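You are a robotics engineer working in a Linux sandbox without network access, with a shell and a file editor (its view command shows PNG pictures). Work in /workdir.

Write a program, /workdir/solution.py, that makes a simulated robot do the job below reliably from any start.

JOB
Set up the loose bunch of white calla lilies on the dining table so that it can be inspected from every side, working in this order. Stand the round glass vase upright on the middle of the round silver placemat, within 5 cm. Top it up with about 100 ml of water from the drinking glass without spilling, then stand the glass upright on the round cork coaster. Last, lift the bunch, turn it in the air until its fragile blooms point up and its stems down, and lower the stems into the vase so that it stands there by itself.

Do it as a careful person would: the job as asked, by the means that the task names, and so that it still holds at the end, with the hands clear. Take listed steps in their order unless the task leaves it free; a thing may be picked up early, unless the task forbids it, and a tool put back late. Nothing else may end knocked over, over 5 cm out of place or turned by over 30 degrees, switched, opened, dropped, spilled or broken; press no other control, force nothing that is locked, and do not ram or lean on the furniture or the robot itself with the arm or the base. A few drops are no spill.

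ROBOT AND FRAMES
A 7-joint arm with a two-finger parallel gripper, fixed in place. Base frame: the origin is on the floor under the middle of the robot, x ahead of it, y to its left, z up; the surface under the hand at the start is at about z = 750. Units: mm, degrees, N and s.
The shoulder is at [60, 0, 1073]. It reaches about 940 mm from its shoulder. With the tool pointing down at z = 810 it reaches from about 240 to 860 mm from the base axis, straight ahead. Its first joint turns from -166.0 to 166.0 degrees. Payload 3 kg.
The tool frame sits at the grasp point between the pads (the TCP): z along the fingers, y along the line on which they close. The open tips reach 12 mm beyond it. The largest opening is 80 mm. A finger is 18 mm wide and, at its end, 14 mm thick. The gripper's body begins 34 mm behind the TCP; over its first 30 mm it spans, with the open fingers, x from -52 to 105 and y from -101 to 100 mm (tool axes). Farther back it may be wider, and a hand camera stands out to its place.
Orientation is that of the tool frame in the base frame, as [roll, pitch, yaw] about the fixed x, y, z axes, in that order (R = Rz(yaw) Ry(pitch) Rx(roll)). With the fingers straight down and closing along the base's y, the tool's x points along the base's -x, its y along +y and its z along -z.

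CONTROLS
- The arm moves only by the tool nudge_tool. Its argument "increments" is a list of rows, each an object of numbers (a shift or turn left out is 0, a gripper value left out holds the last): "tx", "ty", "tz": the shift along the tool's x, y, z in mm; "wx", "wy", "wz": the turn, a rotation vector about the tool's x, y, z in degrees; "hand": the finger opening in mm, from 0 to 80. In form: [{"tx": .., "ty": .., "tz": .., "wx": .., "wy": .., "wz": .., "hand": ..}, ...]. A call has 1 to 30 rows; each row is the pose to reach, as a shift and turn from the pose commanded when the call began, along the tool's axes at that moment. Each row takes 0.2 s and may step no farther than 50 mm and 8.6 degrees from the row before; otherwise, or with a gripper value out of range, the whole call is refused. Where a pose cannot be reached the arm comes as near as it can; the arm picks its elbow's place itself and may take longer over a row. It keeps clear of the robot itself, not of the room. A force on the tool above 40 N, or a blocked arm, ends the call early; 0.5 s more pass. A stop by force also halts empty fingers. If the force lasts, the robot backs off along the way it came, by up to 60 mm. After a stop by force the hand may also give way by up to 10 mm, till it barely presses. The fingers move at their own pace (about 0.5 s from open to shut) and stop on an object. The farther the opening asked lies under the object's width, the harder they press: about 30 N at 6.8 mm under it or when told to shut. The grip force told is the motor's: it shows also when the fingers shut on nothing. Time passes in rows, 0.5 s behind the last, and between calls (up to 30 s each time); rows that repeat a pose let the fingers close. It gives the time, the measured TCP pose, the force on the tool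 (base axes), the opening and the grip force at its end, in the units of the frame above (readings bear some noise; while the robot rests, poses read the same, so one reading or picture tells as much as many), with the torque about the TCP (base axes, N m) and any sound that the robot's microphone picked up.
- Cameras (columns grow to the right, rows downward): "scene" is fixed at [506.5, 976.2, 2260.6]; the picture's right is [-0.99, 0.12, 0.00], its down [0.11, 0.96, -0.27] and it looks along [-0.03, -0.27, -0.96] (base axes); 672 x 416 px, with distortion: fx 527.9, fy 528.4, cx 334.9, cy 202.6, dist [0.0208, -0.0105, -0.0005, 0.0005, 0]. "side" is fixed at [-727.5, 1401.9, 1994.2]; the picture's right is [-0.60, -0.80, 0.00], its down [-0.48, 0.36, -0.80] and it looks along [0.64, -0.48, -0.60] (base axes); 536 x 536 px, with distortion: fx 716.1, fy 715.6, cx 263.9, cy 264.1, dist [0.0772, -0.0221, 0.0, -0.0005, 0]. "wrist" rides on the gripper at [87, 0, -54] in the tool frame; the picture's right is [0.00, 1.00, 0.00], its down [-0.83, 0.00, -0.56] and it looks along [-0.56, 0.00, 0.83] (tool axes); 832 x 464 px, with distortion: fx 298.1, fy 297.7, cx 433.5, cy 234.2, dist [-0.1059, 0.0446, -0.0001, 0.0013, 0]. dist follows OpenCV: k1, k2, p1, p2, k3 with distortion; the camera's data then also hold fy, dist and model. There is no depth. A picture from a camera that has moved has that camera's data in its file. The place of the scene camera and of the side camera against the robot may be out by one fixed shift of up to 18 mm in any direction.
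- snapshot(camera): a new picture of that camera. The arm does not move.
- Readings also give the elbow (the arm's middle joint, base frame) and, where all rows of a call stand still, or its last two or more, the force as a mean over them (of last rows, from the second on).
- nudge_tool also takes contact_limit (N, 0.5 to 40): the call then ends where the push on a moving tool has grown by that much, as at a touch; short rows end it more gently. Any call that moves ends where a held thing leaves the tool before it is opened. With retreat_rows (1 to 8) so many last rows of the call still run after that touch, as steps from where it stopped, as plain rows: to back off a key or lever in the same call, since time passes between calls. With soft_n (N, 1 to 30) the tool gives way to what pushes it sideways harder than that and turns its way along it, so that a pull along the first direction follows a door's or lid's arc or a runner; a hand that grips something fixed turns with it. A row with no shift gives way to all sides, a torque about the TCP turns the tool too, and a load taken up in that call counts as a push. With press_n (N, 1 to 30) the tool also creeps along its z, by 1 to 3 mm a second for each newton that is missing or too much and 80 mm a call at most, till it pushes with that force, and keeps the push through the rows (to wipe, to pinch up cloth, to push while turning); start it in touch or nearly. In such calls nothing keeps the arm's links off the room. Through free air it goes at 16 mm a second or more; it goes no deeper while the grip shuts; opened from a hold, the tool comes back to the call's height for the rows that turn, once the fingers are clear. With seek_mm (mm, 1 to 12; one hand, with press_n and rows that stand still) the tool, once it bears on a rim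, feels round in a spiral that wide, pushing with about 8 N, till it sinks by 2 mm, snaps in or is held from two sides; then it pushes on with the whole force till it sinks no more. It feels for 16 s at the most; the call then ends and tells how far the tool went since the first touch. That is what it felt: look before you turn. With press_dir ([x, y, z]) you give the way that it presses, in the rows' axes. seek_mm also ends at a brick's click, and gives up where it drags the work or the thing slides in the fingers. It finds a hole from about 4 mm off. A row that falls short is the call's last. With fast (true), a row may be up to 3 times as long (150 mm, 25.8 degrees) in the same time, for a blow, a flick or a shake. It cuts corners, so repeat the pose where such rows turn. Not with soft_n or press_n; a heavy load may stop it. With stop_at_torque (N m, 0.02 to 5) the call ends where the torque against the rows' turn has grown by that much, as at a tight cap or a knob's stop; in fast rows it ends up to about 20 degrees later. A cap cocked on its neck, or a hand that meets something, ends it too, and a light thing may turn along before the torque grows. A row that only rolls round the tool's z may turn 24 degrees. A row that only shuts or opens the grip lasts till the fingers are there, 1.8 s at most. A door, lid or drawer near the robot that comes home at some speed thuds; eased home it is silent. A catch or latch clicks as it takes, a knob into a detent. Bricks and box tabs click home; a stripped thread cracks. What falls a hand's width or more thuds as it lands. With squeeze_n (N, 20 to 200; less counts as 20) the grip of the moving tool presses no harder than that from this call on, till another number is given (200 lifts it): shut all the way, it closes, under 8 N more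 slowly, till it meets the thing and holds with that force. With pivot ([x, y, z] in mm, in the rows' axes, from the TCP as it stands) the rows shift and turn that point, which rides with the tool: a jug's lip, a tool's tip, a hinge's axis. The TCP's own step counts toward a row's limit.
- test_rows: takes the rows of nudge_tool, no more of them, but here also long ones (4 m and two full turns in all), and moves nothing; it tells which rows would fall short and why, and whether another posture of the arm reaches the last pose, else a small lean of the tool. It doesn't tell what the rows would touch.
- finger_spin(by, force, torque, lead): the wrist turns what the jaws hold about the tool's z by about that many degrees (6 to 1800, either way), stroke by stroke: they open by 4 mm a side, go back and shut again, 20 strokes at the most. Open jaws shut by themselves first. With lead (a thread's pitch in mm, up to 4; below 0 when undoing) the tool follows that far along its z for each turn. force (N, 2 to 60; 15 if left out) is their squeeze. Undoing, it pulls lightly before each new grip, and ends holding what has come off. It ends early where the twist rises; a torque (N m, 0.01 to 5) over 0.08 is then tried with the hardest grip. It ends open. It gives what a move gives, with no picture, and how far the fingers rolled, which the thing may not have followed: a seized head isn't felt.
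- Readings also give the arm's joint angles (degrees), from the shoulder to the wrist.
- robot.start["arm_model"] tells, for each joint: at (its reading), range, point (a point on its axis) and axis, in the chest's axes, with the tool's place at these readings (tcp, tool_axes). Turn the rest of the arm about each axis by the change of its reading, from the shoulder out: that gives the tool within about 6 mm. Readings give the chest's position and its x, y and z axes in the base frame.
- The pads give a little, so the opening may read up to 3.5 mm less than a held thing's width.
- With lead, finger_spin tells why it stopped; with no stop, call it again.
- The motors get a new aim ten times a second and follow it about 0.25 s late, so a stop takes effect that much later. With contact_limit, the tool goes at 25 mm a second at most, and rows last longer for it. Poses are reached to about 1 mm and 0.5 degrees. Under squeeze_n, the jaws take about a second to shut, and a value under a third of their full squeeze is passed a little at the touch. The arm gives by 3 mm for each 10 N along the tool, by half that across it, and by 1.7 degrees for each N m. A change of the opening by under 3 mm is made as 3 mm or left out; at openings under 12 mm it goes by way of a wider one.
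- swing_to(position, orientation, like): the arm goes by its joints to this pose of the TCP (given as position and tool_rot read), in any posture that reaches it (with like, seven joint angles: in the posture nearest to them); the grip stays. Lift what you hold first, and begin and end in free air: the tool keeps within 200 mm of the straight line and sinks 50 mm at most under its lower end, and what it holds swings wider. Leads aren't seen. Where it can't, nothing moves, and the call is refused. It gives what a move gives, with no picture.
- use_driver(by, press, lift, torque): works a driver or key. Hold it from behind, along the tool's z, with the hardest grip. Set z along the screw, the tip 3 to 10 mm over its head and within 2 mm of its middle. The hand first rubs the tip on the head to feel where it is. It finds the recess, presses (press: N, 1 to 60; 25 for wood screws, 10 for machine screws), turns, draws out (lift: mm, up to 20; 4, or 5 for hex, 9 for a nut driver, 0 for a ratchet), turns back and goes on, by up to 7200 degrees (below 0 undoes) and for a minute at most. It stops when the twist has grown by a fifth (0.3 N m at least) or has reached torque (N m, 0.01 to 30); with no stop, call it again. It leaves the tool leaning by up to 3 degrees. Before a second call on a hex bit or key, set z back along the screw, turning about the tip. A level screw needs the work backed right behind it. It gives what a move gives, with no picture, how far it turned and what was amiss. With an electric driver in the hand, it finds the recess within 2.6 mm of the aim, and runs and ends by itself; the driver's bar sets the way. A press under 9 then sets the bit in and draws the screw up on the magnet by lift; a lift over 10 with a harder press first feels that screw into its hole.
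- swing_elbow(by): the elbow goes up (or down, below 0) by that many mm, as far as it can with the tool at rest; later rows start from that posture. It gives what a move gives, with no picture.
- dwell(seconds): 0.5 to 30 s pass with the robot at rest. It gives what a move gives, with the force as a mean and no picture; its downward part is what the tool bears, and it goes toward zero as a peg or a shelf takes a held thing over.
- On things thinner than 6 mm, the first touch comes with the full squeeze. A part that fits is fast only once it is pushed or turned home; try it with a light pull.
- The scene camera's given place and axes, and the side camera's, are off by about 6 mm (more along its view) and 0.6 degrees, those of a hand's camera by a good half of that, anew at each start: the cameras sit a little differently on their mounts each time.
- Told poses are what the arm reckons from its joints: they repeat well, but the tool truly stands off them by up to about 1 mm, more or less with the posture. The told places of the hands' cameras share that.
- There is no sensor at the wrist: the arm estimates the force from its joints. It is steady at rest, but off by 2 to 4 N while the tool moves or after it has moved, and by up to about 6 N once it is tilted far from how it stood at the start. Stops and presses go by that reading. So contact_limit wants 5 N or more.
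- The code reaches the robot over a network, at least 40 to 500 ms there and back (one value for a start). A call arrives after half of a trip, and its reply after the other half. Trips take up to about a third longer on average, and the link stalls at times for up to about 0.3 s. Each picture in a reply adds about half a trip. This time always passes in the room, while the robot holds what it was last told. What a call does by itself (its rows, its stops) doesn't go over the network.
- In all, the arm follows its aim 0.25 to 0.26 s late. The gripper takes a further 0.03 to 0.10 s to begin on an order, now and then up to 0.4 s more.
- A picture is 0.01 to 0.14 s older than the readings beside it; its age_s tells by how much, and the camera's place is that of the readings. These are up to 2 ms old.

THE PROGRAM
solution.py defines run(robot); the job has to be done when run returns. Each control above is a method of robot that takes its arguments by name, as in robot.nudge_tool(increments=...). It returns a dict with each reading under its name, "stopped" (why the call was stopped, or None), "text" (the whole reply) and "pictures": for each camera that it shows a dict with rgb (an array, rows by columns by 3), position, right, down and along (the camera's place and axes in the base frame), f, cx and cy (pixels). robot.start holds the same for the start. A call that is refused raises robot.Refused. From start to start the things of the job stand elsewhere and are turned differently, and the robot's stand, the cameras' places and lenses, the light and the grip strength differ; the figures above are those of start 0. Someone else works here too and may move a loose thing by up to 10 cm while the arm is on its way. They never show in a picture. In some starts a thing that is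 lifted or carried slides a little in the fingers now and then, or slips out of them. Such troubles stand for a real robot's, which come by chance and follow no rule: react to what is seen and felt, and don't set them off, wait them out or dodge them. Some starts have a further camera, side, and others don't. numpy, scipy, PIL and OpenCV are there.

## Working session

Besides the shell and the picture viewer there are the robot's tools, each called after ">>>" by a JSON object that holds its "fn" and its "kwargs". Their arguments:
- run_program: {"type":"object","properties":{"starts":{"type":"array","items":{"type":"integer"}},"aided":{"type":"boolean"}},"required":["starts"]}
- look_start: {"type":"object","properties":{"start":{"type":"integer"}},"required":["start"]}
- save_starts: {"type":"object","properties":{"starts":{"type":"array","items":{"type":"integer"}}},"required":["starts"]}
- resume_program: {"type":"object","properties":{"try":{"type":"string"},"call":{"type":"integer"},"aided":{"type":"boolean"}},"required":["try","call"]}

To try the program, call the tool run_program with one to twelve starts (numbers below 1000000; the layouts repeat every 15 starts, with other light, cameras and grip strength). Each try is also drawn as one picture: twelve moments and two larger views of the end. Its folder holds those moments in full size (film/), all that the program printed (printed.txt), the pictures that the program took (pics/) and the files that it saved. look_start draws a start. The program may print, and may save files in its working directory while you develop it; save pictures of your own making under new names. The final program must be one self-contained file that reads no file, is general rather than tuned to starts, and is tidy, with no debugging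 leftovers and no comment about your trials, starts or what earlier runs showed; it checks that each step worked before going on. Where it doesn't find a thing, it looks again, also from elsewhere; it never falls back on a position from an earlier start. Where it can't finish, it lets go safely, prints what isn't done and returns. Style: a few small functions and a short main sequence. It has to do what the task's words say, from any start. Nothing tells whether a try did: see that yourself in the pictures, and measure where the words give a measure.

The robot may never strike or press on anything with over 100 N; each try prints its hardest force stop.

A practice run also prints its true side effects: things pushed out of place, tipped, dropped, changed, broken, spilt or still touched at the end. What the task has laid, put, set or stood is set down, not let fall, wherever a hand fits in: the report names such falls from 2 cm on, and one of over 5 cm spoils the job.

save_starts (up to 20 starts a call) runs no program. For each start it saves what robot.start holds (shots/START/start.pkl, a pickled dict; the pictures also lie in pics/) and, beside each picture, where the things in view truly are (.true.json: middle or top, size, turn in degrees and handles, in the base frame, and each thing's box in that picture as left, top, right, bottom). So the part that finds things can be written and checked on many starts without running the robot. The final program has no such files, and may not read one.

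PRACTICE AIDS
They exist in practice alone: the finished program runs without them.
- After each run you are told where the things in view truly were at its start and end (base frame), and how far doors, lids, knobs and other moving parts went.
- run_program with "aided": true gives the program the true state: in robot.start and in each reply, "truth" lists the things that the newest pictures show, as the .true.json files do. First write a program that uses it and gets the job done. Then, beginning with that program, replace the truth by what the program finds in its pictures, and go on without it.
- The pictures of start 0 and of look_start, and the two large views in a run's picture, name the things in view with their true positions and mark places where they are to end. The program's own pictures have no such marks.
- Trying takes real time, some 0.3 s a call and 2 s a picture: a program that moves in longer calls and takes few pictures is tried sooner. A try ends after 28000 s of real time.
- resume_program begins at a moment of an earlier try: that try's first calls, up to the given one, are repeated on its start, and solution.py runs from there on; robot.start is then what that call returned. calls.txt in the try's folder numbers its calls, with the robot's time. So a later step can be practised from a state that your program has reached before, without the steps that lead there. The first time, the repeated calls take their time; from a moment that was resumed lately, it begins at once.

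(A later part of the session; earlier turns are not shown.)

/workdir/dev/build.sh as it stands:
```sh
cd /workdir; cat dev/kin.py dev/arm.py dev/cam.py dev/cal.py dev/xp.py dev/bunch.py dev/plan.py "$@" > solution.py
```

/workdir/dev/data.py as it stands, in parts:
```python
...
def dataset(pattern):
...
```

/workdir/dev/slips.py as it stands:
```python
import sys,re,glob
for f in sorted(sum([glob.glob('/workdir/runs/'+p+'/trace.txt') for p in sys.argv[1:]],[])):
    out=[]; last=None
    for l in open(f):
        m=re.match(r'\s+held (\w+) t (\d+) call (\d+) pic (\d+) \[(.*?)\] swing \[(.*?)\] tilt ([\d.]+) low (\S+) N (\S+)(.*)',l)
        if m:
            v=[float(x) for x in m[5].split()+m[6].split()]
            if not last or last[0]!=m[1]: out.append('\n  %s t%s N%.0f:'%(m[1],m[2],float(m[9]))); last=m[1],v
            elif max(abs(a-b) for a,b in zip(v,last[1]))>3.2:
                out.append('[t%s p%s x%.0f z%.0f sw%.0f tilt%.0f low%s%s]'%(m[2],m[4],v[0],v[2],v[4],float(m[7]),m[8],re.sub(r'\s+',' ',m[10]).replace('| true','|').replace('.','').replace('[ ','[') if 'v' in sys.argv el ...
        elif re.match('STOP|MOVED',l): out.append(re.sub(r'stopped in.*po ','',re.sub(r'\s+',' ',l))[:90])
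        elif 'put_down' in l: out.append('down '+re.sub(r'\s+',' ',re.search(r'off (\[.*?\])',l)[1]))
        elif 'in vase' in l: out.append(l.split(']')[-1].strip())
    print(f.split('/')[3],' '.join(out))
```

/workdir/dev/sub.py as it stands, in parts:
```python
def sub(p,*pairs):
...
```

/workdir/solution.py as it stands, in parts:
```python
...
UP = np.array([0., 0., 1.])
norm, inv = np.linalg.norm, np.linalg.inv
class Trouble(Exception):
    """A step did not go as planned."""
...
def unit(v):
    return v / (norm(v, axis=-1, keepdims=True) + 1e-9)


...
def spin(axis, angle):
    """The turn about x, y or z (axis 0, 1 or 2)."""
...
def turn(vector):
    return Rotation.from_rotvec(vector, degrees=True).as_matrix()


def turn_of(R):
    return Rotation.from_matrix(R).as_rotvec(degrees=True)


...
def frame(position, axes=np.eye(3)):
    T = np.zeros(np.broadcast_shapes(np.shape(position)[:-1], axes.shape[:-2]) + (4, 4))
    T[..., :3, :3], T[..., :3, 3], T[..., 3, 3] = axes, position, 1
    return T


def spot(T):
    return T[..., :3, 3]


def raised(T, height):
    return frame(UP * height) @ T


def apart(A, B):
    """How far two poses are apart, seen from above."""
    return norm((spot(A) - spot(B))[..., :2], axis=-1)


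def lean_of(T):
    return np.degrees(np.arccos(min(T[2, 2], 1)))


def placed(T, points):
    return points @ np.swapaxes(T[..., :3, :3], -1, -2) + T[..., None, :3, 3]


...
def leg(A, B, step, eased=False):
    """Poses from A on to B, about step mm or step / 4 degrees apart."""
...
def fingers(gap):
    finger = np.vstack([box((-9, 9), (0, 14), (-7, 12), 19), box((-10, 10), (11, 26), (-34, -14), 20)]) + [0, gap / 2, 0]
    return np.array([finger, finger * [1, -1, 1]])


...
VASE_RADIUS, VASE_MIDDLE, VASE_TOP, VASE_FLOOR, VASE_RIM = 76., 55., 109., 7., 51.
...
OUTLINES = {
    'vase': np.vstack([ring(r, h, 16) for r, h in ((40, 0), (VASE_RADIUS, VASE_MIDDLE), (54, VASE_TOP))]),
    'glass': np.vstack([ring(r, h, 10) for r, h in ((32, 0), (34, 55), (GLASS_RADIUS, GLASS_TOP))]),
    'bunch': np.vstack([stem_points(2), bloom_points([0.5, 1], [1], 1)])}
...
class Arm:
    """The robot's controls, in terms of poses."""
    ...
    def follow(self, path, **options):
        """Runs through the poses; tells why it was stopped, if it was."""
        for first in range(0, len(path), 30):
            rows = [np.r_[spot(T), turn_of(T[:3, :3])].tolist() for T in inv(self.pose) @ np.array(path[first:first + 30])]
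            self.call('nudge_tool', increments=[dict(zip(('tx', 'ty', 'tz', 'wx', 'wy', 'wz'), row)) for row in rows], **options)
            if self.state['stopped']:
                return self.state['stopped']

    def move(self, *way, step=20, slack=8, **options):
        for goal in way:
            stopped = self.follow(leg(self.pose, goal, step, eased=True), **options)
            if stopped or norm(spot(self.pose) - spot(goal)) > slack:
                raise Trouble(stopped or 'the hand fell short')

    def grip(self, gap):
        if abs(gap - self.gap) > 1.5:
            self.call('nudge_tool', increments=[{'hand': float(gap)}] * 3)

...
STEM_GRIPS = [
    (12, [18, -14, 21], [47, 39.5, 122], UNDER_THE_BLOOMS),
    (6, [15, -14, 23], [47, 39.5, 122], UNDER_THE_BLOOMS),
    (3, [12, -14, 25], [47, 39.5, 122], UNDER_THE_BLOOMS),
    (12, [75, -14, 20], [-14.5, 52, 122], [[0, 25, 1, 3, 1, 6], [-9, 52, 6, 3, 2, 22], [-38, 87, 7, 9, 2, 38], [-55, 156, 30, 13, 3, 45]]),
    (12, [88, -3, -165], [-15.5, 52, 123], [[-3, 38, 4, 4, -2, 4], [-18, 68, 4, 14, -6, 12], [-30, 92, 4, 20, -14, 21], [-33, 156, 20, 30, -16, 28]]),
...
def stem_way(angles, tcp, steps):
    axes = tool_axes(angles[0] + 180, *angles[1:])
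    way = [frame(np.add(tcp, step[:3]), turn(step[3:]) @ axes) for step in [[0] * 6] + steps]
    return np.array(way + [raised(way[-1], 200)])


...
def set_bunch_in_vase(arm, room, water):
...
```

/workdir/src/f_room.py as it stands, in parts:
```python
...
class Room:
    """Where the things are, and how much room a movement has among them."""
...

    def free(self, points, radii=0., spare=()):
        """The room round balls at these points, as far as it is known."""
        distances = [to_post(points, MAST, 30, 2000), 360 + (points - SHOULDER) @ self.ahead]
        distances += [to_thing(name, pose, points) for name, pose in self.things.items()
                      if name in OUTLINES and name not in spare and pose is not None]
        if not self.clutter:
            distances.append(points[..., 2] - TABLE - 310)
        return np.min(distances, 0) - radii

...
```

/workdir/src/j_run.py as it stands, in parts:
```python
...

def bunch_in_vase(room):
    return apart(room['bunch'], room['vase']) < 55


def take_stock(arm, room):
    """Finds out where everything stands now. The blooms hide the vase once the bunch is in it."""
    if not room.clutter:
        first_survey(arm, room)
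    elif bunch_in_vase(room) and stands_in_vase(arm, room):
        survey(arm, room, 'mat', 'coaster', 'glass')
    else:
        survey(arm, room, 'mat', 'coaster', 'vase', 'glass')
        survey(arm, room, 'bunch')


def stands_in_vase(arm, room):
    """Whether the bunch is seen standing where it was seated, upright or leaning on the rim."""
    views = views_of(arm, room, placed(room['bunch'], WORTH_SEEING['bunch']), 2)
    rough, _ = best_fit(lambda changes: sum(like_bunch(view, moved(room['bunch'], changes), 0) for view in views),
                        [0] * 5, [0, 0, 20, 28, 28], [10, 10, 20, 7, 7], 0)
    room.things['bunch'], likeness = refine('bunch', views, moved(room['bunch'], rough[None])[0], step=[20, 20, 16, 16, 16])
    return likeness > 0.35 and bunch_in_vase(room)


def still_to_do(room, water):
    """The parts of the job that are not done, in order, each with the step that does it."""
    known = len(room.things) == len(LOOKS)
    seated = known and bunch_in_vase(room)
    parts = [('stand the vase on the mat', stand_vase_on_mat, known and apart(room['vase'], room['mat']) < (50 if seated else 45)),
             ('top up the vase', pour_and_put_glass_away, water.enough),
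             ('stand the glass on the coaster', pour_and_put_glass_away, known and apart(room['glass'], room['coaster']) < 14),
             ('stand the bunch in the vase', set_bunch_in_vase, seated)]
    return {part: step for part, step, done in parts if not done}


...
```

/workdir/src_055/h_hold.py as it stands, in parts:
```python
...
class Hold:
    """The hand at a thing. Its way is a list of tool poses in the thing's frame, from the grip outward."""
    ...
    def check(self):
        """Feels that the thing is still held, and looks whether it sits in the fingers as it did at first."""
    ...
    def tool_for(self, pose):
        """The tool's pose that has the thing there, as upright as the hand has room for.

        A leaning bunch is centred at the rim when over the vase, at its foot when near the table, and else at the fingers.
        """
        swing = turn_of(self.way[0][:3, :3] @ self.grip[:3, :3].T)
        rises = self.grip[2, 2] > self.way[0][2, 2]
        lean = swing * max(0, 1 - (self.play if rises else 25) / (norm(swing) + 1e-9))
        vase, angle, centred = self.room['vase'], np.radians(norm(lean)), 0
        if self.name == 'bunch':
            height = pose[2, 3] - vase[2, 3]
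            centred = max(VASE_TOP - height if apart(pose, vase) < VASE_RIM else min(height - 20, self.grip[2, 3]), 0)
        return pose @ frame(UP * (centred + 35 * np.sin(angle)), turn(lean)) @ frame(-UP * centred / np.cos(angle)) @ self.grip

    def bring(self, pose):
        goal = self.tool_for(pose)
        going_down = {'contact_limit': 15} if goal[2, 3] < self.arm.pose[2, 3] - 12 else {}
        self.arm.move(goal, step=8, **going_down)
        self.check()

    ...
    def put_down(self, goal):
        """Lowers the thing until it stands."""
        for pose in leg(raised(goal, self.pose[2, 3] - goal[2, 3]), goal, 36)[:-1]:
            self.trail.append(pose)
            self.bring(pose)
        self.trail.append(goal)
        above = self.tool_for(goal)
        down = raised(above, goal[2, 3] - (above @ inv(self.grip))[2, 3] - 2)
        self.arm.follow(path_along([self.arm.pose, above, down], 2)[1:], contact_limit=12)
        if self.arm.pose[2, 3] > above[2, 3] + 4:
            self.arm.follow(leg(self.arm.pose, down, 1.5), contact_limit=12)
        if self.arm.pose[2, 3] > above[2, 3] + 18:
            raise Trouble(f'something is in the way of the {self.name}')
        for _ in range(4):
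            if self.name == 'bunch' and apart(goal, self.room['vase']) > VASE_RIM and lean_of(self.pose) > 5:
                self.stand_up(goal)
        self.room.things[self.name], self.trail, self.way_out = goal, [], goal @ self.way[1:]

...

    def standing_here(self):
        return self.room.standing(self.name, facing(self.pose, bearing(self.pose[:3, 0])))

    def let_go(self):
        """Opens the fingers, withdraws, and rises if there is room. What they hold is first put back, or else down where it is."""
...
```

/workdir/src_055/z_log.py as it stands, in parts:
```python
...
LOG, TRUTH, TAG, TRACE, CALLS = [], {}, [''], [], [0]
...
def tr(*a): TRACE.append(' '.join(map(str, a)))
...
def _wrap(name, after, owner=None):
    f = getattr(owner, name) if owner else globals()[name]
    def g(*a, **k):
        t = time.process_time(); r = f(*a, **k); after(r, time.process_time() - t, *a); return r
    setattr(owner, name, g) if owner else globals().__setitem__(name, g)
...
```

View /workdir/start0/pics/000_side.png

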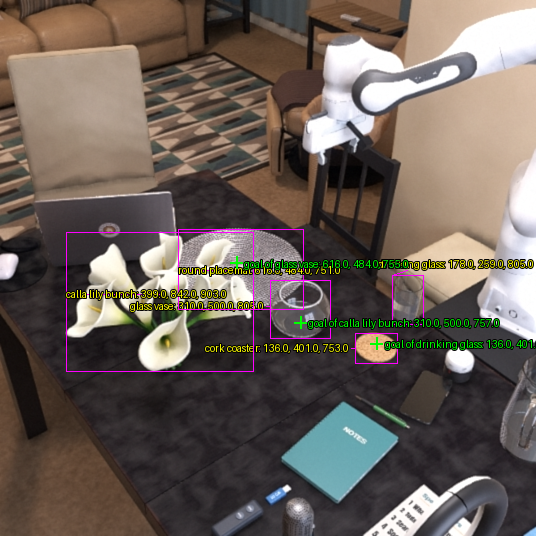

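```bash
cd /workdir; cat dev/ly1.py dev/k13.py dev/sub.py dev/data.py dev/pics.py; cat /tmp/probe3.py /tmp/par49.py; ls runs | tail -30
```

```text
exec(open('/workdir/dev/k13.py').read().split("if __name__")[0])
FACETS=[(-162,49),(-120,47),(-81,52),(-32,40),(38,61),(80,64),(131,56)]
RESTS=[frame(UP*23*np.sin(np.radians(t)),turn(t*heading(b+90.))) for b,t in FACETS]
def plan_lying(room):
    out=[]
    for g,(at_blooms,*grip) in enumerate(STEM_GRIPS):
        way=stem_way(*grip)[:-1]
        if placed(room['bunch']@way,HAND)[...,2].min()<TABLE+5: continue
        coming,at_grip,above=ways_in(room,'bunch',room['bunch']@way)
        if len(coming):
            c=2*together(at_blooms,coming,best_of(seatings(room,at_grip,way),20)[0]); out.append((g,round(coming.max()),round(c.max(),1)))
            if c.max()>5: break
    return out
if __name__=='__main__':
  for i in map(int,sys.argv[1].split(',')):
    room=room_of(i); B=room['bunch']; room.things['vase']=vase_goal(room); room.things['glass']=raised(room['coaster'],6)
    g,f=(3,1) if i==12 else (0,0); tcp=np.array(STEM_GRIPS[g][2])
    for shift in (-60,0,60,120):
        L=B@RESTS[f]; d=placed(B,tcp[None])[0]-placed(L,tcp[None])[0]+shift*unit((SHOULDER-spot(B))*[1,1,0]); L=frame(d*[1,1,0])@L
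        print(i,shift,spot(L).round(),plan_lying(room.but(bunch=L)),flush=True)
exec(open('/workdir/dev/data.py').read())
def to_laptop(L):
    a=np.array([210,316.]); u=unit(np.array([-286,167.])); v=np.array([u[1],-u[0]]); d=L[...,:2]-a; s,t=d@u,d@v-(252-np.clip(L[...,2],0,252))*.21
    out=np.stack([np.maximum(-s,s-331),np.maximum(-t,t-8),L[...,2]-252]); return np.where(out.max(0)<0,out.max(0),norm(np.maximum(out,0),axis=0))
def room_of(i,clutter=True):
    S,P=shot(i); p=S['pictures']['scene']; room=Room(spot(P['vase'])-SHOULDER,P)
    if clutter: room.clutter=[Clutter(View(p,tint_of(p)),np.array(S['joint angles']),P)]
    return room
def top(o): return max(o,key=lambda x:x[0]) if o else (0,None,None)
def lap(room,B,q,way,load=None):
    path=path_along(way); Q,_=track(q,path); f=lambda P:to_laptop((P-spot(B))@B[:3,:3])
    r=[(f(arm_balls(Q))-RADII).min(),f(placed(path,HAND)).min()]
    if load: r.append(f(placed(path@inv(load[1]),bloom_points(np.linspace(.2,1,6),[1],4))).min())
    return np.round(r).astype(int)
if __name__=='__main__':
  for i in map(int,sys.argv[1].split(',')):
    room=room_of(i); B=room['bunch']; t=time.time(); print('%2d'%i,end=' ')
    c,q,(vase,way)=top(plan_vase(room)); goal=vase_goal(room); q0=track(q,path_along(vase@way[::-1]))[0][-1]; carry=carry_to_mat(room,q0[None],vase,way[0])[2]
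    print('vase %.1f'%c,lap(room,B,q0,[*(carry@way[0]),*(goal@way)]),end=' | '); room.things['vase']=goal
    c,q,plan=top(plan_glass(room,Water()))
    if plan:
        glass,way=plan; q0=track(q,path_along(glass@way[::-1]))[0][-1]; cp,(carry,az,sw)=best_of(pours(room,q0[None],glass),12); cs,(c2,g2)=best_of(set_downs(room,q0[None],glass),12)
        print('glass %.1f az %d pour %d/%d %.1f down %d %.1f'%(c,bearing(glass[:3,0]),az,sw,cp[0],bearing(g2[:3,0]),cs[0]),lap(room,B,q0,[*carry,*[pouring(facing(goal,az),t,sw) for t in (24,50,80)]]@way[0]),end=' | ')
    else: print('NO GLASS',end=' | ')
    room.things['glass']=raised(room['coaster'],6)
    c,q,plan=top(plan_bunch(room))
    if plan:
        way=plan[1]; q0=track(q,path_along(B@way[::-1]))[0][-1]; cs,carry=best_of(seatings(room,q0[None],way),20)
        print('bunch %.1f grip %d seat %d %.1f'%(c,bearing(-way[0][:3,2]),bearing(carry[-1][:3,0])-bearing(B[:3,0]),cs[0]),lap(room,B,q0,[*(carry@way[0]),*(carry[-1]@way)]),lap(room,B,q0,carry@way[0],('bunch',way[0]))[2],end=' ')
    print('%.0fs'%(time.time()-t),flush=True)
def sub(p,*pairs):
    p='/workdir/src/'+p; s=open(p).read()
    for a,b in pairs:
        if isinstance(a,tuple):
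            i=s.index(a[0]); j=s.index(a[1],i) if a[1] else len(s); s=s[:i]+b+s[j:]
        else:
            assert s.count(a)==1,(p,s.count(a),a); s=s.replace(a,b)
    open(p,'w').write(s)
exec(open('/workdir/dev/s0.py').read())
import sys,time
NAMES = {'mat': 'round placemat', 'coaster': 'cork coaster', 'vase': 'glass vase', 'glass': 'drinking glass', 'bunch': 'calla lily bunch'}
def dataset(pattern):
    out=[]
    for f in sorted(sum([glob.glob('/workdir/runs/'+p) for p in pattern.split()],[])):
        c='/tmp/cache2_'+os.path.basename(f)+'.pkl'
        if not os.path.exists(c):
            L=pickle.load(open(f+'/log.pkl','rb')); F=sorted(g for g in glob.glob(f+'/pics/*.png') if not os.path.basename(g).startswith('000'))
            if len(L)!=len(F): print('skip',f); continue
            m=np.median([mount_error(load(g)) for g,e in [(g,e) for g,e in zip(F,L) if e['camera']=='wrist' and e['gap']>79][:5]],0); tint={}
            for g,e in zip(F,L):
                if e['camera'] not in tint: tint[e['camera']]=tint_of(load(g))
                e.update(file=g,mount=m,tint=tint[e['camera']],run=os.path.basename(f),tool=frame(e['p'],Rotation.from_euler('xyz',e['rot'],degrees=True).as_matrix()))
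            pickle.dump(L,open(c,'wb'))
        out+=pickle.load(open(c,'rb'))
    return out
def view_of(e): return View(load(e['file']),e['tint'],e['mount'],placed(e['tool'],fingers(e['gap']))) if e['camera']=='wrist' else View(load(e['file']),e['tint'])
def shot(i):
    S=pickle.load(open(f'/workdir/shots/{i}/start.pkl','rb')); T={}
    for c in ('scene','side','wrist'):
        f=f'/workdir/shots/{i}/pics/000_{c}.true.json'
        for t in json.load(open(f))['things'] if os.path.exists(f) else ():
            if 'centre' in t: T[t['name']]=t
    P={k:frame(np.r_[T[n]['centre'][:2],TABLE],spin(2,T[n]['yaw'])) for k,n in NAMES.items()}; P['bunch']=P['bunch']@frame([13,-1,0])
    return S,P
def err(A,B):
    d=spot(A)-spot(B); return '%.0f,%.0f'%(d[0],d[1])
import sys,glob,cv2,numpy as np,os
run=sys.argv[1]; ks=[int(k) for k in sys.argv[2].split(',')]; cols=int(sys.argv[3]) if len(sys.argv)>3 else 2; sc=float(sys.argv[4]) if len(sys.argv)>4 else .75
F=sorted(g for g in glob.glob('/workdir/runs/'+run+'/pics/*.png') if not os.path.basename(g).startswith('000'))
ims=[]
for k in ks:
    im=cv2.imread(F[k-1]); im=cv2.resize(im,(int(832*sc),int(464*sc)),interpolation=cv2.INTER_AREA); cv2.putText(im,str(k),(5,20),0,.7,(0,255,255),2); ims.append(im)
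while len(ims)%cols: ims.append(0*ims[0])
cv2.imwrite('/workdir/pics/tile.png',np.vstack([np.hstack(ims[i:i+cols]) for i in range(0,len(ims),cols)]))

def _run(robot):
    warnings.simplefilter('ignore')
    arm = Arm(robot); arm.tints['wrist'] = TINT; arm.mount_errors = [MOUNT] * 5
    room = Room(np.array([.3, 1, 0]), THINGS); TAG[0] = 'bunch'
    hold = Hold(arm, room, 'bunch', stem_way(*STEM_GRIPS[GRIP][1:]))
    hold.trail = [room['bunch'], raised(room['bunch'], 20), raised(room['bunch'], 78)]
    hold.check(); hold.way_out = room["bunch"] @ hold.way[1:]
    hold.let_go()
    print(arm.gap, spot(arm.pose)); first_survey(arm, room)
    for k in range(3):
        try:
            set_bunch_in_vase(arm, room, None); break
        except Trouble as t:
            print('trouble', t)
        take_stock(arm, room)
    take_stock(arm, room)
def _lk(r, t, h):
    tr('      look', h.arm.gap, spot(h.arm.pose).round(), h.arm.state['force'], 'foot', spot(h.pose).round(), 'lean %.0f' % lean_of(h.pose), TRUTH['bunch']['tilt'], 'grip', spot(h.grip).round())
_wrap('look', _lk, Hold)
TINT, MOUNT, GRIP = np.array([-0.00513848, -0.02073225]), np.array([-1.85, 0.9, -3.5]), 0
THINGS = dict(mat=frame([516, 484, 750.]), coaster=frame([33, 465, 750.]), vase=frame([516, 448, 752.]), glass=frame([33, 465, 756.]), bunch=frame([299, 842, 750.], spin(2, -90)) @ frame([13, -1, 0]))
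048_start22
049_start22
050_start22
051_start22
052_start22
053_start22
054_start56
054_start58
054_start59
054_start60
054_start61
054_start62
054_start63
054_start64
054_start65
054_start66
054_start67
054_start72
055_start102
055_start117
055_start68
055_start69
055_start70
055_start71
055_start73
055_start74
055_start75
055_start76
055_start77
055_start87
```

```bash
cd /workdir; sed -n '/held bunch/,$p' runs/055_start69/trace.txt | head -60; cat runs/055_start69/printed.txt; sed -n 210,240p runs/055_start69/calls.txt | cut -c1-150
```

```text
   held bunch t 392 call 217 pic 82 [ 47.   39.5 122. ] swing [ 4. -3.  1.] tilt 1.3 low -1 N 21.1
  best_of 4.9 cpu 1
   held bunch t 395 call 219 pic 83 [ 47.   39.5 122. ] swing [ 4. -2.  1.] tilt 0.7 low 21 N 21.5
   held bunch t 398 call 221 pic 84 [ 45.5  43.8 134.3] swing [ -6.9 -56.1  -6.1] tilt 55.1 low 77 N 21.5
swing off [-7. -0.  7.  0.  0.  0. -0.]
   locate mat 2 [562. 484. 750.] 0.80
   locate coaster 2 [ 85. 405. 750.] 0.58
   locate vase 2 [570. 450. 752.] 0.95
   locate glass 2 [ 81. 409. 756.] 0.41
survey t 434.4 pic 86 ma [562. 484. 750.] co [ 85. 405. 750.] va [570. 450. 752.] gl [ 81. 409. 756.] cpu 1
   locate bunch 2 [256. 942. 750.] 0.15
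   locate bunch 3 [281. 949. 750.] 0.34
   refine bunch [298. 893. 750.] 0.28
   refine bunch [319. 865. 750.] 0.15
   refine bunch [310. 846. 750.] 0.09
   refine bunch [319. 881. 750.] 0.19
   locate bunch 1 [298. 893. 750.] 0.28
   locate bunch 3 [296. 948. 750.] 0.38
   locate bunch 3 [316. 922. 750.] 0.35
   locate bunch 3 [304. 897. 750.] 0.33
   locate bunch 3 [334. 885. 750.] 0.24
   locate bunch 3 [304. 922. 750.] 0.33
swing off [-9. -0. 10.  0. -1.  0.  1.]
   locate bunch 3 [318. 903. 750.] 0.40
   locate mat 2 [563. 483. 750.] 0.88
   locate coaster 2 [ 85. 405. 750.] 0.61
   locate vase 2 [571. 450. 752.] 0.91
   locate glass 2 [ 80. 408. 756.] 0.49
survey t 507.6 pic 98 ma [563. 483. 750.] co [ 85. 405. 750.] va [571. 450. 752.] gl [ 80. 408. 756.] cpu 1
   locate bunch 2 [310. 907. 750.] 0.14
   locate bunch 3 [308. 904. 750.] 0.28
   refine bunch [441. -67. 750.] 0.30
   refine bunch [430. -31. 750.] 0.18
   refine bunch [424. -39. 750.] 0.29
   refine bunch [415. -28. 750.] 0.21
   locate bunch 1 [441. -67. 750.] 0.30
   locate bunch 3 [  21. -379.  750.] 0.11
   locate bunch 3 [  21. -379.  750.] 0.11
   locate bunch 3 [-136.   95.  750.] 0.17
   locate bunch 3 [975. 554. 750.] 0.07
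   locate bunch 3 [-220.  152.  750.] 0.11
swing off [-7. -0.  7.  0.  0.  0.  0.]
   locate bunch 3 [ 149. -102.  750.] 0.08
   locate mat 2 [563. 483. 750.] 0.85
   locate coaster 2 [ 83. 405. 750.] 0.55
   locate vase 2 [571. 450. 752.] 0.93
   locate glass 2 [ 81. 409. 756.] 0.38
   locate glass 3 [ 81. 408. 756.] 0.49
survey t 582.6 pic 111 ma [563. 483. 750.] co [ 83. 405. 750.] va [571. 450. 752.] gl [ 81. 408. 756.] cpu 1
   locate bunch 2 [288. 929. 750.] 0.27
swing off [ 2. -0. -9.  1.  8.  0. -1.]
swing off [ 4. -4. -9.  8.  8. -3. -2.]
   locate bunch 3 [277. 950. 750.] 0.27
   refine bunch [276. 892. 750.] 0.34
   refine bunch [292. 890. 750.] 0.34
   refine bunch [277. 875. 750.] 0.20
   refine bunch [292. 872. 750.] 0.21
   locate bunch 1 [276. 892. 750.] 0.34
   locate bunch 3 [280. 950. 750.] 0.26
   locate bunch 3 [313. 902. 750.] 0.16
Trying again: the glass has slipped in the fingers.
Trying again: the bunch has slipped in the fingers.
Trying again: the bunch is not to be seen standing anywhere.
Trying again: the bunch is not to be seen standing anywhere.
Trying again: the bunch is not to be seen standing anywhere.
Trying again: the bunch is not to be seen standing anywhere.
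Trying again: the bunch is no longer where it was.
Trying again: the bunch is no longer where it was.
Trying again: the bunch is not to be seen standing anywhere.
Trying again: the bunch is not to be seen standing anywhere.
Not done: stand the bunch in the vase
water [156, 53] slip {'vase': '0mm 0°', 'glass': '7mm 1°', 'bunch': '13mm 57°'} pics 178
210 382.1 s nudge_tool
211 382.6 s snapshot
212 385.1 s nudge_tool
213 385.5 s snapshot
214 387.1 s nudge_tool
215 389.9 s nudge_tool
216 391.6 s nudge_tool
217 392.1 s snapshot
218 395.1 s nudge_tool
219 395.5 s snapshot
220 398.5 s nudge_tool
221 398.9 s snapshot
222 405.0 s nudge_tool
223 406.1 s nudge_tool
224 407.8 s nudge_tool
225 409.5 s nudge_tool
226 411.4 s nudge_tool
227 413.8 s nudge_tool
228 416.7 s nudge_tool
229 421.8 s nudge_tool
230 424.0 s swing_to
231 426.0 s swing_to
232 428.0 s swing_to
233 430.0 s swing_to
234 430.4 s snapshot
235 432.6 s swing_to
236 434.4 s swing_to
237 434.8 s snapshot
238 437.2 s swing_to
239 439.1 s swing_to
240 439.6 s snapshot
```

```bash
cd /workdir; python3 dev/slips.py '05[45]*' | cut -c1-200; python3 dev/pics.py 055_start69 78,79,80,81,82,83,84,87,88 3 0.6
```

```text
054_start56 
  vase t52 N0: down [0.3 0.2 0.3] 
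  glass t121 N42: [t139 p29 x-4 z54 sw-3 tilt4 low31] STOP glass 235.0 [173. 299. 809.] [2.3, -0.2, 1.6]  down [ 0. -0.3 0.5] 
  bunch t291 N42: [t321 p73 x47 z122 sw-5 tilt1 low109] down [1.6 1.7 1. ] lean 0
054_start58 
  vase t42 N0: down [0.7 0.1 1. ] 
  glass t98 N43: down [-0.4 0.5 -1.1] 
  bunch t271 N43: down [ 0.4 0.8 -0.6] lean 1
054_start59 
  vase t41 N0: down [-0.1 0.1 0.1] 
  glass t106 N38: down [ 0.7 0. -0.9] 
  bunch t268 N38: down [ 0.9 0.7 -0.7] lean 0
054_start60 
  vase t46 N0: down [ 0.6 0.6 -0.2] 
  glass t111 N27: down [ 0.1 -0.3 -0.8] 
  bunch t265 N27: down [ 0.8 0.1 -0.6] lean 0
054_start61 
  vase t52 N0: down [ 0.6 0.3 -0.7] 
  glass t126 N26: down [-0.6 0.2 -0.8] 
  bunch t340 N25: down [ 0.3 0.5 -0.6] lean 0
054_start62 
  vase t46 N0: down [ 0.1 0.2 -0.2] 
  glass t116 N36: down [ 0.5 -0.1 -0.8] 
  bunch t282 N36: down [ 0.3 0.4 -0.6] lean 1
054_start63 
  vase t45 N0: down [0.9 0.2 0.4] 
  glass t135 N40: down [ 0.2 0.4 -1.2] 
  bunch t354 N40: down [ 1.5 1.2 -0.8] lean 0
054_start64 
  vase t86 N0: down [ 0.3 -0.1 0.2] 
  glass t210 N37: down [-0.3 -0.5 -0.7] 
  bunch t387 N36: down [ 0.9 2.3 -1.1] lean 0
054_start65 
  vase t43 N0: down [0.2 0.1 0.1] 
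  glass t106 N39: down [ 0.2 0.1 -1. ] 
  bunch t254 N39: [t271 p68 x47 z123 sw-5 tilt2 low138] down [ 3.6 -1. -0.2] lean 0
054_start66 
  vase t48 N0: down [ 0. 0.1 -0.3] 
  glass t107 N24: [t110 p25 x-7 z81 sw2 tilt0 low3] down [ 0.2 -0.3 -1.3] [t157 p33 x-7 z57 sw0 tilt0 low-1] down [-0.1 0.3 -1.7] 
  bunch t304 N24: down [0.9 3.8 0.4] lean 1
054_start67 
  vase t44 N0: down [0. 0.3 0.5] 
  glass t103 N35: down [-0.6 0.3 -1.2] 
  bunch t278 N34: down [-0.1 0.8 -1.2] lean 0
054_start72 
  vase t70 N0: down [0.5 0.6 1.3] 
  glass t143 N26: [t236 p59 x-5 z60 sw0 tilt0 low29] [t238 p60 x-4 z64 sw-2 tilt2 low24] down [0.2 0. 0.7] 
  bunch t314 N26: down [0.3 0.6 0.9] down [ 0.7 0.7 -0.4] down [-0.2 -0.2 -0.1] lean 1
055_start102 
  vase t55 N0: down [0.6 0.5 0.4] 
  glass t198 N26: down [ 0.5 -0. -0.5] 
  bunch t346 N26: [t363 p102 x-14 z122 sw-2 tilt1 low138] [t369 p103 x-14 z122 sw-4 tilt2 low137] down [ 2. -5.5 3. ] lean 0
055_start117 
  vase t40 N0: down [-0.4 -0.2 1.5] 
  glass t106 N30: down [ 0.7 -0.3 -0.3] 
  bunch t254 N30: down [ 0.2 -1.6 1.8] lean 0
055_start68 
  vase t47 N0: down [-0.2 0.7 0. ] 
  glass t118 N35: down [-0. -0. -0.9] 
  bunch t305 N35: down [ 0.2 0.9 -1.2] lean 0
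055_start69 
  vase t54 N0: down [ 0.5 0.4 -0.2] 
  glass t129 N22: [t131 p23 x-5 z77 sw-1 tilt1 low9] down [ 0.3 0.8 -1.1] [t192 p31 x-6 z58 sw1 tilt1 low-2] [t232 p45 x-5 z62 sw-0 tilt0 low58] down [ 0.3 -0.3 -1.7] 
  bunch t392 N21: [t398 p84 x46 z134 sw-56 tilt55 low77]
055_start70 
  vase t47 N0: down [-0.2 -1.1 0.2] 
  glass t113 N39: [t189 p44 x-7 z56 sw6 tilt5 low96] down [ 0.3 -0.1 -0.5] 
  bunch t306 N39: [t309 p74 x47 z123 sw-15 tilt12 low10] [t332 p80 x47 z125 sw-19 tilt13 low146] [t335 p81 x47 z125 sw-25 tilt18 low147] STOP bunch 367.1 [ 828. -279. 898.] [2.5, -1.3, -3.3]  [t371 p8
055_start71 
  vase t43 N0: down [-0. 0.1 0.5] 
  glass t109 N28: down [ 0. 0.2 -1. ] 
  bunch t271 N28: down [ 0.4 -0.2 -1.8] lean 0
055_start73 
  vase t46 N0: down [0.3 0.2 0.4] 
  glass t116 N40: down [ 0.5 0.5 -1.3] 
  bunch t331 N40: down [ 0.2 0.5 -1.2] lean 0
055_start74 
  vase t50 N0: down [ 0.2 1.2 -0.1] 
  glass t124 N32: down [-0.3 -0.5 -0.8] 
  bunch t292 N32: down [ 0.2 -0.3 -0.7] lean 0
055_start75 
  vase t39 N0: down [ 0. -0.1 0.6] 
  glass t108 N27: down [ 0.5 -0.4 -0.9] 
  bunch t260 N27: down [ 0.6 -0.4 1.3] lean 0
055_start76 
  vase t37 N0: down [ 0.3 0.8 -0.1] 
  glass t100 N20: down [-0.2 0.3 -0.9] 
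  bunch t262 N20: down [ 1.9 2.4 -0.4] lean 0
055_start77 
  vase t84 N0: down [ 0.1 -0.5 -0.2] 
  glass t198 N32: [t201 p49 x-5 z84 sw-3 tilt3 low1] STOP glass 204.1 stopped in row 8: the force on the tool changed by as much as was asked;  down [ 0.1 -0.3 1. ] [t262 p57 x-4 z56 sw-0 tilt1 low-0]
  bunch t437 N32: [t452 p118 x47 z122 sw-8 tilt5 low135] down [2.5 5.1 3.3] lean 0
055_start87 
  vase t47 N0: down [0.2 0.1 0.1] 
  glass t110 N21: down [ 0.1 0.2 -1.1] 
  bunch t261 N21: [t265 p77 x-14 z122 sw-13 tilt9 low13] STOP bunch 311.4 [704. 413. 890.] [-4.1, -2.3, 5.5]  down [ 5.4 -9.6 8.9] lean 23
```

```bash
cd /workdir; rm -rf src_ctx10; cp -r src src_ctx10; cat /tmp/par22.py; cat build.sh; cat dev/s0.py; export OMP_NUM_THREADS=1 OPENBLAS_NUM_THREADS=1; cat > /tmp/e.py <<'E'
exec(open('/workdir/dev/data.py').read())
for r in ('055_start69','055_start87','055_start70'):
    D=dataset(r); e=[e for e in D if e['camera']=='wrist'][-1]; print(r,e['tint'],e['mount'])
E
sh build.sh; python3 /tmp/e.py; grep -n "held bunch" runs/045_start49/trace.txt | head -8;  grep -n "held bunch" runs/043_start22/trace.txt | head -8; sed -n '/travel.*grip \[-1[45]/,$p' runs/055_start87/trace.txt;  sed -n '/held bunch/,$p' runs/055_start70/trace.txt
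```

```text
TINT, MOUNT, GRIP = np.array([-0.09216996192932128, 0.04472104072570801]), np.array([3.7, 0.75, -3.0]), 0
THINGS = dict(mat=frame([516, 484, 750.]), coaster=frame([30, 477, 750.]), vase=frame([511, 450, 752.]), glass=frame([27, 478, 756.]), bunch=frame([299, 842, 750.], spin(2, -90)) @ frame([13, -1, 0]))
cd /workdir; cat src/[a-y]_*.py "$@" > solution.py
import glob
for f in sorted(glob.glob('/workdir/src/[a-y]_*.py')): exec(open(f).read())
warnings.simplefilter('ignore')
D=np.load('/workdir/dev/D3.npy').astype('f'); org=np.array([-300,-250,-60.])
def sdf(P): return ndimage.map_coordinates(D,((P-org)/2).reshape(-1,3).T,order=1,mode='nearest').reshape(P.shape[:-1])
def tile(ims,cols):
    h=max(i.shape[0] for i in ims); w=max(i.shape[1] for i in ims)
    M=np.zeros((((len(ims)+cols-1)//cols)*h,cols*w,3),np.uint8)
    for k,i in enumerate(ims):
        r,c=divmod(k,cols); M[r*h:r*h+i.shape[0],c*w:c*w+i.shape[1]]=i if i.ndim==3 else i[...,None]
    return M
import json,pickle,os
def load(f):
    d=json.load(open(f[:-4]+'.json')); d['rgb']=cv2.imread(f)[...,::-1].copy(); return d
def run_views(folder):
    L=pickle.load(open(folder+'/log.pkl','rb')); F=sorted(f for f in glob.glob(folder+'/pics/*.png') if not os.path.basename(f).startswith('000'))
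    assert len(L)==len(F),(len(L),len(F))
    P=[load(f) for f in F]; errs=[mount_error(p) for p,e in zip(P,L) if e['camera']=='wrist' and e['gap']>79][:5]; m=np.median(errs,0)
    for f,p,e in zip(F,P,L):
        e['file']=f; e['view']=View(p,m if e['camera']=='wrist' else (0,0,0)); e['tool']=frame(e['p'],Rotation.from_euler('xyz',e['rot'],degrees=True).as_matrix()); e['picture']=p
    return L
def true_of(e,name):
    t=e['truth'][name]; T=frame(np.r_[t['centre'][:2],TABLE if name not in('vase','glass') else t['foot_top_z'][0]],spin(2,t['yaw']))
    return T@frame([13,-1,0]) if name=='bunch' else T
def draw(im,view,P,col,closed=False,s=1):
    uv=view.project(P)*s
    if (uv>-3000).all(): cv2.polylines(im,[np.int32(uv*8)],closed,col,1,cv2.LINE_AA,3)
055_start69 [ 0.0032597  -0.01278445] [-2.85 -0.55  0.5 ]
055_start87 [-0.03733774  0.0285081 ] [-2.55 -4.55  1.  ]
055_start70 [-0.04327055  0.01726559] [ 1.3  -1.    2.25]
143:   held bunch t 270 call 184 pic 74 [ 47.   39.5 122. ] swing [ 4. -3.  1.] tilt 1.4 low -1 N 32.8
145:   held bunch t 272 call 186 pic 75 [ 47.   39.5 122. ] swing [ 4. -2.  1.] tilt 0.7 low 22 N 33.2
146:   held bunch t 275 call 188 pic 76 [ 46.   42.3 129.9] swing [  0.4 -45.1  -2.5] tilt 41.8 low 66 N 32.9
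147:   held bunch t 280 call 190 pic 77 [ 46.   42.3 129.9] swing [  0.8 -45.1  -1.6] tilt 38.4 low 43 N 33.4
148:   held bunch t 282 call 192 pic 78 [ 45.9  42.6 130.8] swing [  0.8 -45.1  -1.6] tilt 38.3 low 45 N 32.9
150:   held bunch t 290 call 195 pic 79 [ 45.9  42.6 130.8] swing [  1.2 -45.1  -0.6] tilt 37.5 low 20 N 32.8
151:   held bunch t 295 call 197 pic 80 [ 45.9  42.6 130.8] swing [  1.2 -45.1  -0.6] tilt 37.8 low 21 N 32.8
152:   held bunch t 299 call 199 pic 81 [ 45.9  42.6 130.8] swing [  1.2 -45.1  -0.6] tilt 37.3 low 20 N 33.6
159:   held bunch t 410 call 210 pic 86 [ 47.   39.5 122. ] swing [ 4. -3.  0.] tilt 2.0 low -2 N 28.1 | true 0 -3.0 err [-1.  1. -3.]
161:   held bunch t 414 call 212 pic 87 [ 47.   39.5 122. ] swing [ 4. -2. -0.] tilt 0.7 low 22 N 27.7 | true 2 14.0 err [-0.  1. -1.]
162:   held bunch t 417 call 214 pic 88 [ 44.9  45.6 138.5] swing [ -3.8 -53.8 -25.2] tilt 58.1 low 74 N 28.3 | true 57 -148.0 err [-1. -2. -1.]
163:   held bunch t 425 call 216 pic 89 [ 44.9  45.6 138.5] swing [ -4.  -52.9 -25.1] tilt 53.7 low 47 N 28.1 | true 53 -164.0 err [-2. -1.  0.]
164:   held bunch t 428 call 218 pic 90 [ 44.9  45.6 138.5] swing [ -4.  -52.9 -25.1] tilt 53.9 low 53 N 27.8 | true 54 -159.0 err [-2. -1.  1.]
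166:   held bunch t 438 call 221 pic 91 [ 44.5  45.9 139.1] swing [-14.7 -40.1  -2.9] tilt 38.5 low 18 N 27.8 | true 39 -146.0 err [-4. -1.  0.]
167:   held bunch t 443 call 223 pic 92 [ 44.5  45.9 139.1] swing [-18.9 -29.2  -1.1] tilt 29.2 low 12 N 28.1 | true 29 -111.0 err [-3.  1. -2.]
travel t 243.8 best 4.3 az -0 grip [-14.  52. 122.] [111.  43. -45.  90. -44. 115. -40.]
   refine bunch [419. 247. 750.] 0.82
  again pic 71 bu [419. 246. 750.]
   refine bunch [419. 249. 750.] 0.53
  again pic 72 bu [419. 246. 750.]
   refine bunch [419. 249. 750.] 0.47
  again pic 73 bu [419. 248. 750.]
   refine bunch [418. 249. 750.] 0.46
  again pic 74 bu [419. 249. 750.]
   refine bunch [420. 248. 750.] 0.48
  again pic 75 bu [419. 249. 750.]
   held bunch t 261 call 187 pic 76 [-14.5  52.  122. ] swing [-0. -1.  1.] tilt 1.2 low -1 N 21.1
  best_of 2.1 cpu 1
   held bunch t 265 call 189 pic 77 [-14.5  52.  122. ] swing [ 10.9 -13.1  -0.1] tilt 9.0 low 13 N 20.7
   held bunch t 270 call 191 pic 78 [-14.5  52.  122. ] swing [ 11.8 -12.2  -1.3] tilt 6.8 low 85 N 21.1
   held bunch t 274 call 193 pic 79 [-14.5  52.  122. ] swing [ 12.  -13.    0.8] tilt 6.7 low 143 N 20.9
   held bunch t 279 call 195 pic 80 [-14.5  52.  122. ] swing [ 10.8 -12.2  -1.2] tilt 7.0 low 143 N 21.1
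   held bunch t 283 call 197 pic 81 [-14.5  52.  122. ] swing [ 12.1 -10.9   1.6] tilt 4.2 low 146 N 21.6
   held bunch t 288 call 199 pic 82 [-14.5  52.  122. ] swing [ 12.1 -10.9   1.6] tilt 4.8 low 144 N 21.0
   held bunch t 293 call 201 pic 83 [-14.5  52.  122. ] swing [ 12.2 -10.8   2.6] tilt 4.4 low 147 N 20.8
   held bunch t 297 call 203 pic 84 [-14.5  52.  122. ] swing [ 12.1 -11.8   2.7] tilt 5.4 low 120 N 20.5
   held bunch t 301 call 205 pic 85 [-14.5  52.  122. ] swing [ 12.  -11.9   1.7] tilt 6.1 low 85 N 21.2
   held bunch t 305 call 207 pic 86 [-14.5  52.  122. ] swing [ 12.  -11.9   1.7] tilt 5.3 low 50 N 21.5
STOP bunch 311.4 stopped in row 22: the force on the tool changed by as much as was asked; the commanded po [704. 413. 890.] [-4.1, -2.3, 5.5]
bunch put_down t 311.4 az 94 off [ 5.4 -9.6  8.9] [-4.1, -2.3, 5.5]
in vase True [727. 423. 759.] lean 23
swing off [ 3. -1. -7.  1.  6. -0. -2.]
swing off [  3.  -1. -13.   1.  11.  -0.  -2.]
   locate mat 2 [764. 465. 750.] 0.68
   locate coaster 2 [824. -57. 750.] 0.43
   locate glass 2 [826. -57. 756.] 0.47
survey t 344.4 pic 90 ma [764. 465. 750.] co [824. -57. 750.] gl [826. -57. 756.] cpu 1
   held bunch t 306 call 184 pic 73 [ 47.   39.5 122. ] swing [ 3. -2.  1.] tilt 0.9 low -1 N 39.1
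  best_of 6.6 cpu 1
   held bunch t 309 call 186 pic 74 [ 46.9  39.8 122.9] swing [  4.9 -15.    1.3] tilt 11.6 low 10 N 38.5
   held bunch t 313 call 188 pic 75 [ 46.8  40.1 123.8] swing [  4.9 -16.    1.3] tilt 10.2 low 84 N 38.9
   held bunch t 316 call 190 pic 76 [ 46.8  40.1 123.8] swing [  4.9 -17.    1.4] tilt 10.9 low 143 N 38.7
   held bunch t 320 call 192 pic 77 [ 46.7  40.4 124.6] swing [  4.9 -17.    1.4] tilt 10.9 low 144 N 39.1
   held bunch t 324 call 194 pic 78 [ 46.7  40.4 124.6] swing [  4.8 -18.    1.4] tilt 11.9 low 144 N 39.4
   held bunch t 328 call 196 pic 79 [ 46.7  40.4 124.6] swing [  4.8 -18.    1.4] tilt 11.9 low 146 N 39.1
   held bunch t 332 call 198 pic 80 [ 46.7  40.4 124.6] swing [  4.8 -19.    1.5] tilt 12.7 low 146 N 39.7
   held bunch t 335 call 200 pic 81 [ 46.7  40.4 124.6] swing [  5.8 -25.    1.6] tilt 18.0 low 147 N 39.1
   held bunch t 338 call 202 pic 82 [ 46.7  40.4 124.6] swing [  5.8 -25.    1.6] tilt 18.3 low 149 N 39.1
   held bunch t 342 call 204 pic 83 [ 46.7  40.4 124.6] swing [  5.8 -25.    1.6] tilt 18.2 low 149 N 38.6
   held bunch t 346 call 206 pic 84 [ 46.7  40.4 124.6] swing [  5.8 -25.    1.6] tilt 17.9 low 147 N 39.1
   held bunch t 350 call 208 pic 85 [ 46.7  40.4 124.6] swing [  5.8 -25.    1.6] tilt 17.9 low 148 N 39.9
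   held bunch t 354 call 210 pic 86 [ 46.7  40.4 124.6] swing [  5.8 -25.    1.6] tilt 18.3 low 148 N 38.8
   held bunch t 358 call 212 pic 87 [ 46.7  40.4 124.6] swing [  5.8 -25.    1.6] tilt 18.0 low 90 N 39.3
   held bunch t 362 call 214 pic 88 [ 46.7  40.4 124.6] swing [  5.8 -25.    1.6] tilt 17.9 low 34 N 39.1
STOP bunch 367.1 stopped in row 16: the force on the tool changed by as much as was asked; the commanded po [ 828. -279.  898.] [2.5, -1.3, -3.3]
   held bunch t 371 call 217 pic 89 [ 46.7  40.4 124.6] swing [  6.1 -11.    1.8] tilt 6.6 low 5 N 39.0
   held bunch t 374 call 219 pic 90 [ 46.7  40.4 124.6] swing [ 6.2 -4.   1.4] tilt 1.5 low 1 N 38.9
   locate mat 2 [ 481. -464.  750.] 0.80
   locate coaster 2 [388.  10. 750.] 0.57
   locate vase 2 [ 446. -484.  752.] 0.85
   locate glass 2 [389.  17. 756.] 0.54
survey t 403.0 pic 92 ma [ 481. -464.  750.] co [388.  10. 750.] va [ 446. -484.  752.] gl [389.  17. 756.] cpu 1
   locate bunch 2 [ 830. -252.  750.] 0.71
survey t 409.4 pic 94 bu [ 830. -252.  750.] cpu 1
swing off [ 7. -0. -7.  0.  0.  0.  0.]
travel t 420.0 best 9.0 az -176 grip [ 47.  40. 122.] [-98.  -8.  59. 136. 133.  54.  61.]
   refine bunch [ 838. -252.  750.] 0.72
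  again pic 95 bu [ 832. -251.  750.]
   refine bunch [ 835. -253.  750.] 0.79
  again pic 96 bu [ 834. -252.  750.]
   refine bunch [ 835. -253.  750.] 0.61
  again pic 97 bu [ 836. -252.  750.]
   refine bunch [ 831. -253.  750.] 0.83
  again pic 98 bu [ 833. -253.  750.]
   refine bunch [ 832. -253.  750.] 0.80
  again pic 99 bu [ 832. -253.  750.]
   held bunch t 440 call 255 pic 100 [ 47.   39.5 122. ] swing [ 3. -1.  1.] tilt 0.2 low 0 N 39.6
  best_of 6.5 cpu 1
   held bunch t 443 call 257 pic 101 [ 47.   39.5 122. ] swing [ 3. -2.  1.] tilt 1.0 low 19 N 39.5
   held bunch t 446 call 259 pic 102 [ 47.   39.5 122. ] swing [ 3. -1.  1.] tilt 1.0 low 80 N 38.7
   held bunch t 449 call 261 pic 103 [ 47.   39.5 122. ] swing [ 3. -1.  1.] tilt 0.3 low 137 N 39.3
   held bunch t 453 call 263 pic 104 [ 47.   39.5 122. ] swing [ 3. -1.  1.] tilt 0.2 low 138 N 39.0
   held bunch t 457 call 265 pic 105 [ 47.   39.5 122. ] swing [ 3. -2.  1.] tilt 1.0 low 136 N 39.1
   held bunch t 461 call 267 pic 106 [ 47.   39.5 122. ] swing [ 3. -2.  1.] tilt 0.2 low 139 N 38.5
   held bunch t 465 call 269 pic 107 [ 47.   39.5 122. ] swing [ 3. -2.  1.] tilt 0.2 low 139 N 39.0
   held bunch t 469 call 271 pic 108 [ 47.   39.5 122. ] swing [ 3. -2.  1.] tilt 0.4 low 139 N 39.0
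   held bunch t 472 call 273 pic 109 [ 47.   39.5 122. ] swing [ 3. -2.  1.] tilt 0.1 low 106 N 39.2
   held bunch t 474 call 275 pic 110 [ 47.   39.5 122. ] swing [ 3. -2.  1.] tilt 0.3 low 74 N 38.8
   held bunch t 477 call 277 pic 111 [ 47.   39.5 122. ] swing [ 3. -2.  1.] tilt 0.1 low 41 N 38.6
bunch put_down t 482.5 az -176 off [ 0.6  0.3 -0.8] [4.5, -0.5, -1.2]
in vase True [ 451. -480.  759.] lean 0
   locate mat 2 [ 481. -464.  750.] 0.57
   locate coaster 2 [387.  11. 750.] 0.34
   locate glass 2 [388.  17. 756.] 0.60
survey t 512.7 pic 115 ma [ 481. -464.  750.] co [387.  11. 750.] gl [388.  17. 756.] cpu 1
```

```bash
cd /workdir; export OMP_NUM_THREADS=1 OPENBLAS_NUM_THREADS=1; cat > /tmp/e.py <<'E'
exec(open('/workdir/dev/sub.py').read())
sub('h_hold.py',
(("        A leaning bunch is centred at the rim","    def bring"),'''        A leaning bunch is centred at the rim when over the vase, and else at the fingers.
        """
        swing = turn_of(self.way[0][:3, :3] @ self.grip[:3, :3].T)
        rises = self.grip[2, 2] > self.way[0][2, 2]
        lean = swing * max(0, 1 - (self.play if rises else 25) / (norm(swing) + 1e-9))
        centre = 0 * UP
        if self.name == 'bunch':
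            centre = UP * max(self.room['vase'][2, 3] + VASE_TOP - pose[2, 3], 0) if self.room.at_vase(pose) else spot(self.grip)
        leaning = frame(centre, turn(lean)) @ frame(-centre)
        lift = max(0.6 * norm(lean) - leaning[2, 3], -placed(leaning, OUTLINES[self.name])[:, 2].min())
        return pose @ raised(leaning, lift) @ self.grip

'''),
(("        for _ in range(4):\n            if self.name == 'bunch'","    def standing_here"),'''        for _ in range(15):
            if self.name == 'bunch' and not self.room.at_vase(goal) and lean_of(self.pose) > 4:
                self.stand_up(goal @ self.way[0])
        self.room.things[self.name], self.trail, self.way_out = goal, [], goal @ self.way[1:]

    def stand_up(self, home):
        """Rights a leaning thing by one stroke, which ends with the tool at home: presses its foot on the table and draws its top over it."""
        tool, pose = self.arm.pose, self.pose
        axis = unit(np.cross(pose[:3, 2], UP))
        lever = spot(tool) - spot(pose) - 25 * np.cross(pose[:3, 2], axis)
        stroke = turn(min(lean_of(pose), 12) * axis) @ lever - lever
        start = frame((spot(home) - stroke - spot(tool)) * [1, 1, 0]) @ tool
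        self.arm.move(raised(tool, 12), raised(start, 12), step=8)
        self.arm.follow(leg(self.arm.pose, start, 2), contact_limit=12)
        self.arm.follow(leg(self.arm.pose, frame(spot(start) + stroke, home[:3, :3]), 2), press_n=15, press_dir=(-tool[2, :3]).tolist())
        self.check()

'''))
sub('f_room.py',("    def free(self",'''    def at_vase(self, pose):
        return apart(pose, self['vase']) < 55

    def free(self'''))
sub('j_run.py',(("def bunch_in_vase","def take_stock"),""),
("elif bunch_in_vase(room) and","elif room.at_vase(room['bunch']) and"),
("likeness > 0.35 and bunch_in_vase(room)","likeness > 0.35 and room.at_vase(room['bunch'])"),
("known and bunch_in_vase(room)","known and room.at_vase(room['bunch'])"))
E
python3 /tmp/e.py
cat > /tmp/probe4.py <<'E'

def _run(robot):
    warnings.simplefilter('ignore')
    arm = Arm(robot); arm.tints['wrist'] = TINT; arm.mount_errors = [MOUNT] * 5
    room = Room(np.array([.3, 1, 0]), THINGS, [lambda p: 1000 + 0 * p[..., 0]]); TAG[0] = 'bunch'
    hold = Hold(arm, room, 'bunch', stem_way(*STEM_GRIPS[GRIP][1:]))
    hold.trail = [room['bunch'], raised(room['bunch'], 20), raised(room['bunch'], 78)]
    hold.check(); hold.way_out = None
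    hold.let_go()
    print(arm.gap, spot(arm.pose))
    if FULL:
        for k in range(4):
            try:
                take_stock(arm, room)
                if room.at_vase(room['bunch']): break
                set_bunch_in_vase(arm, room, None)
            except Trouble as t:
                print('trouble', t)
_wrap('stand_up', lambda r, t, h, *a: tr('      stroke', h.arm.gap, spot(h.arm.pose).round(), h.arm.state['force'], 'foot', spot(h.pose).round(), 'lean %.0f' % lean_of(h.pose)), Hold)
_Ti = Trouble.__init__
def _ti(self, *a): _Ti(self, *a); tr('TROUBLE', *a)
Trouble.__init__ = _ti
FULL = False
E
cat > /tmp/par69.py <<'E'
TINT, MOUNT, GRIP = np.array([0.0032597, -0.01278445]), np.array([-2.85, -0.55, 0.5]), 0
THINGS = dict(mat=frame([563, 484, 750.]), coaster=frame([85, 405, 750.]), vase=frame([570, 450, 752.]), glass=frame([81, 409, 756.]), bunch=frame([349, 842, 750.], spin(2, -90)) @ frame([13, -1, 0]))
E
sh build.sh src/z_log.py /tmp/probe4.py /tmp/par69.py; python3 -c "import ast;ast.parse(open('solution.py').read())"
```

```text
(no output)
```

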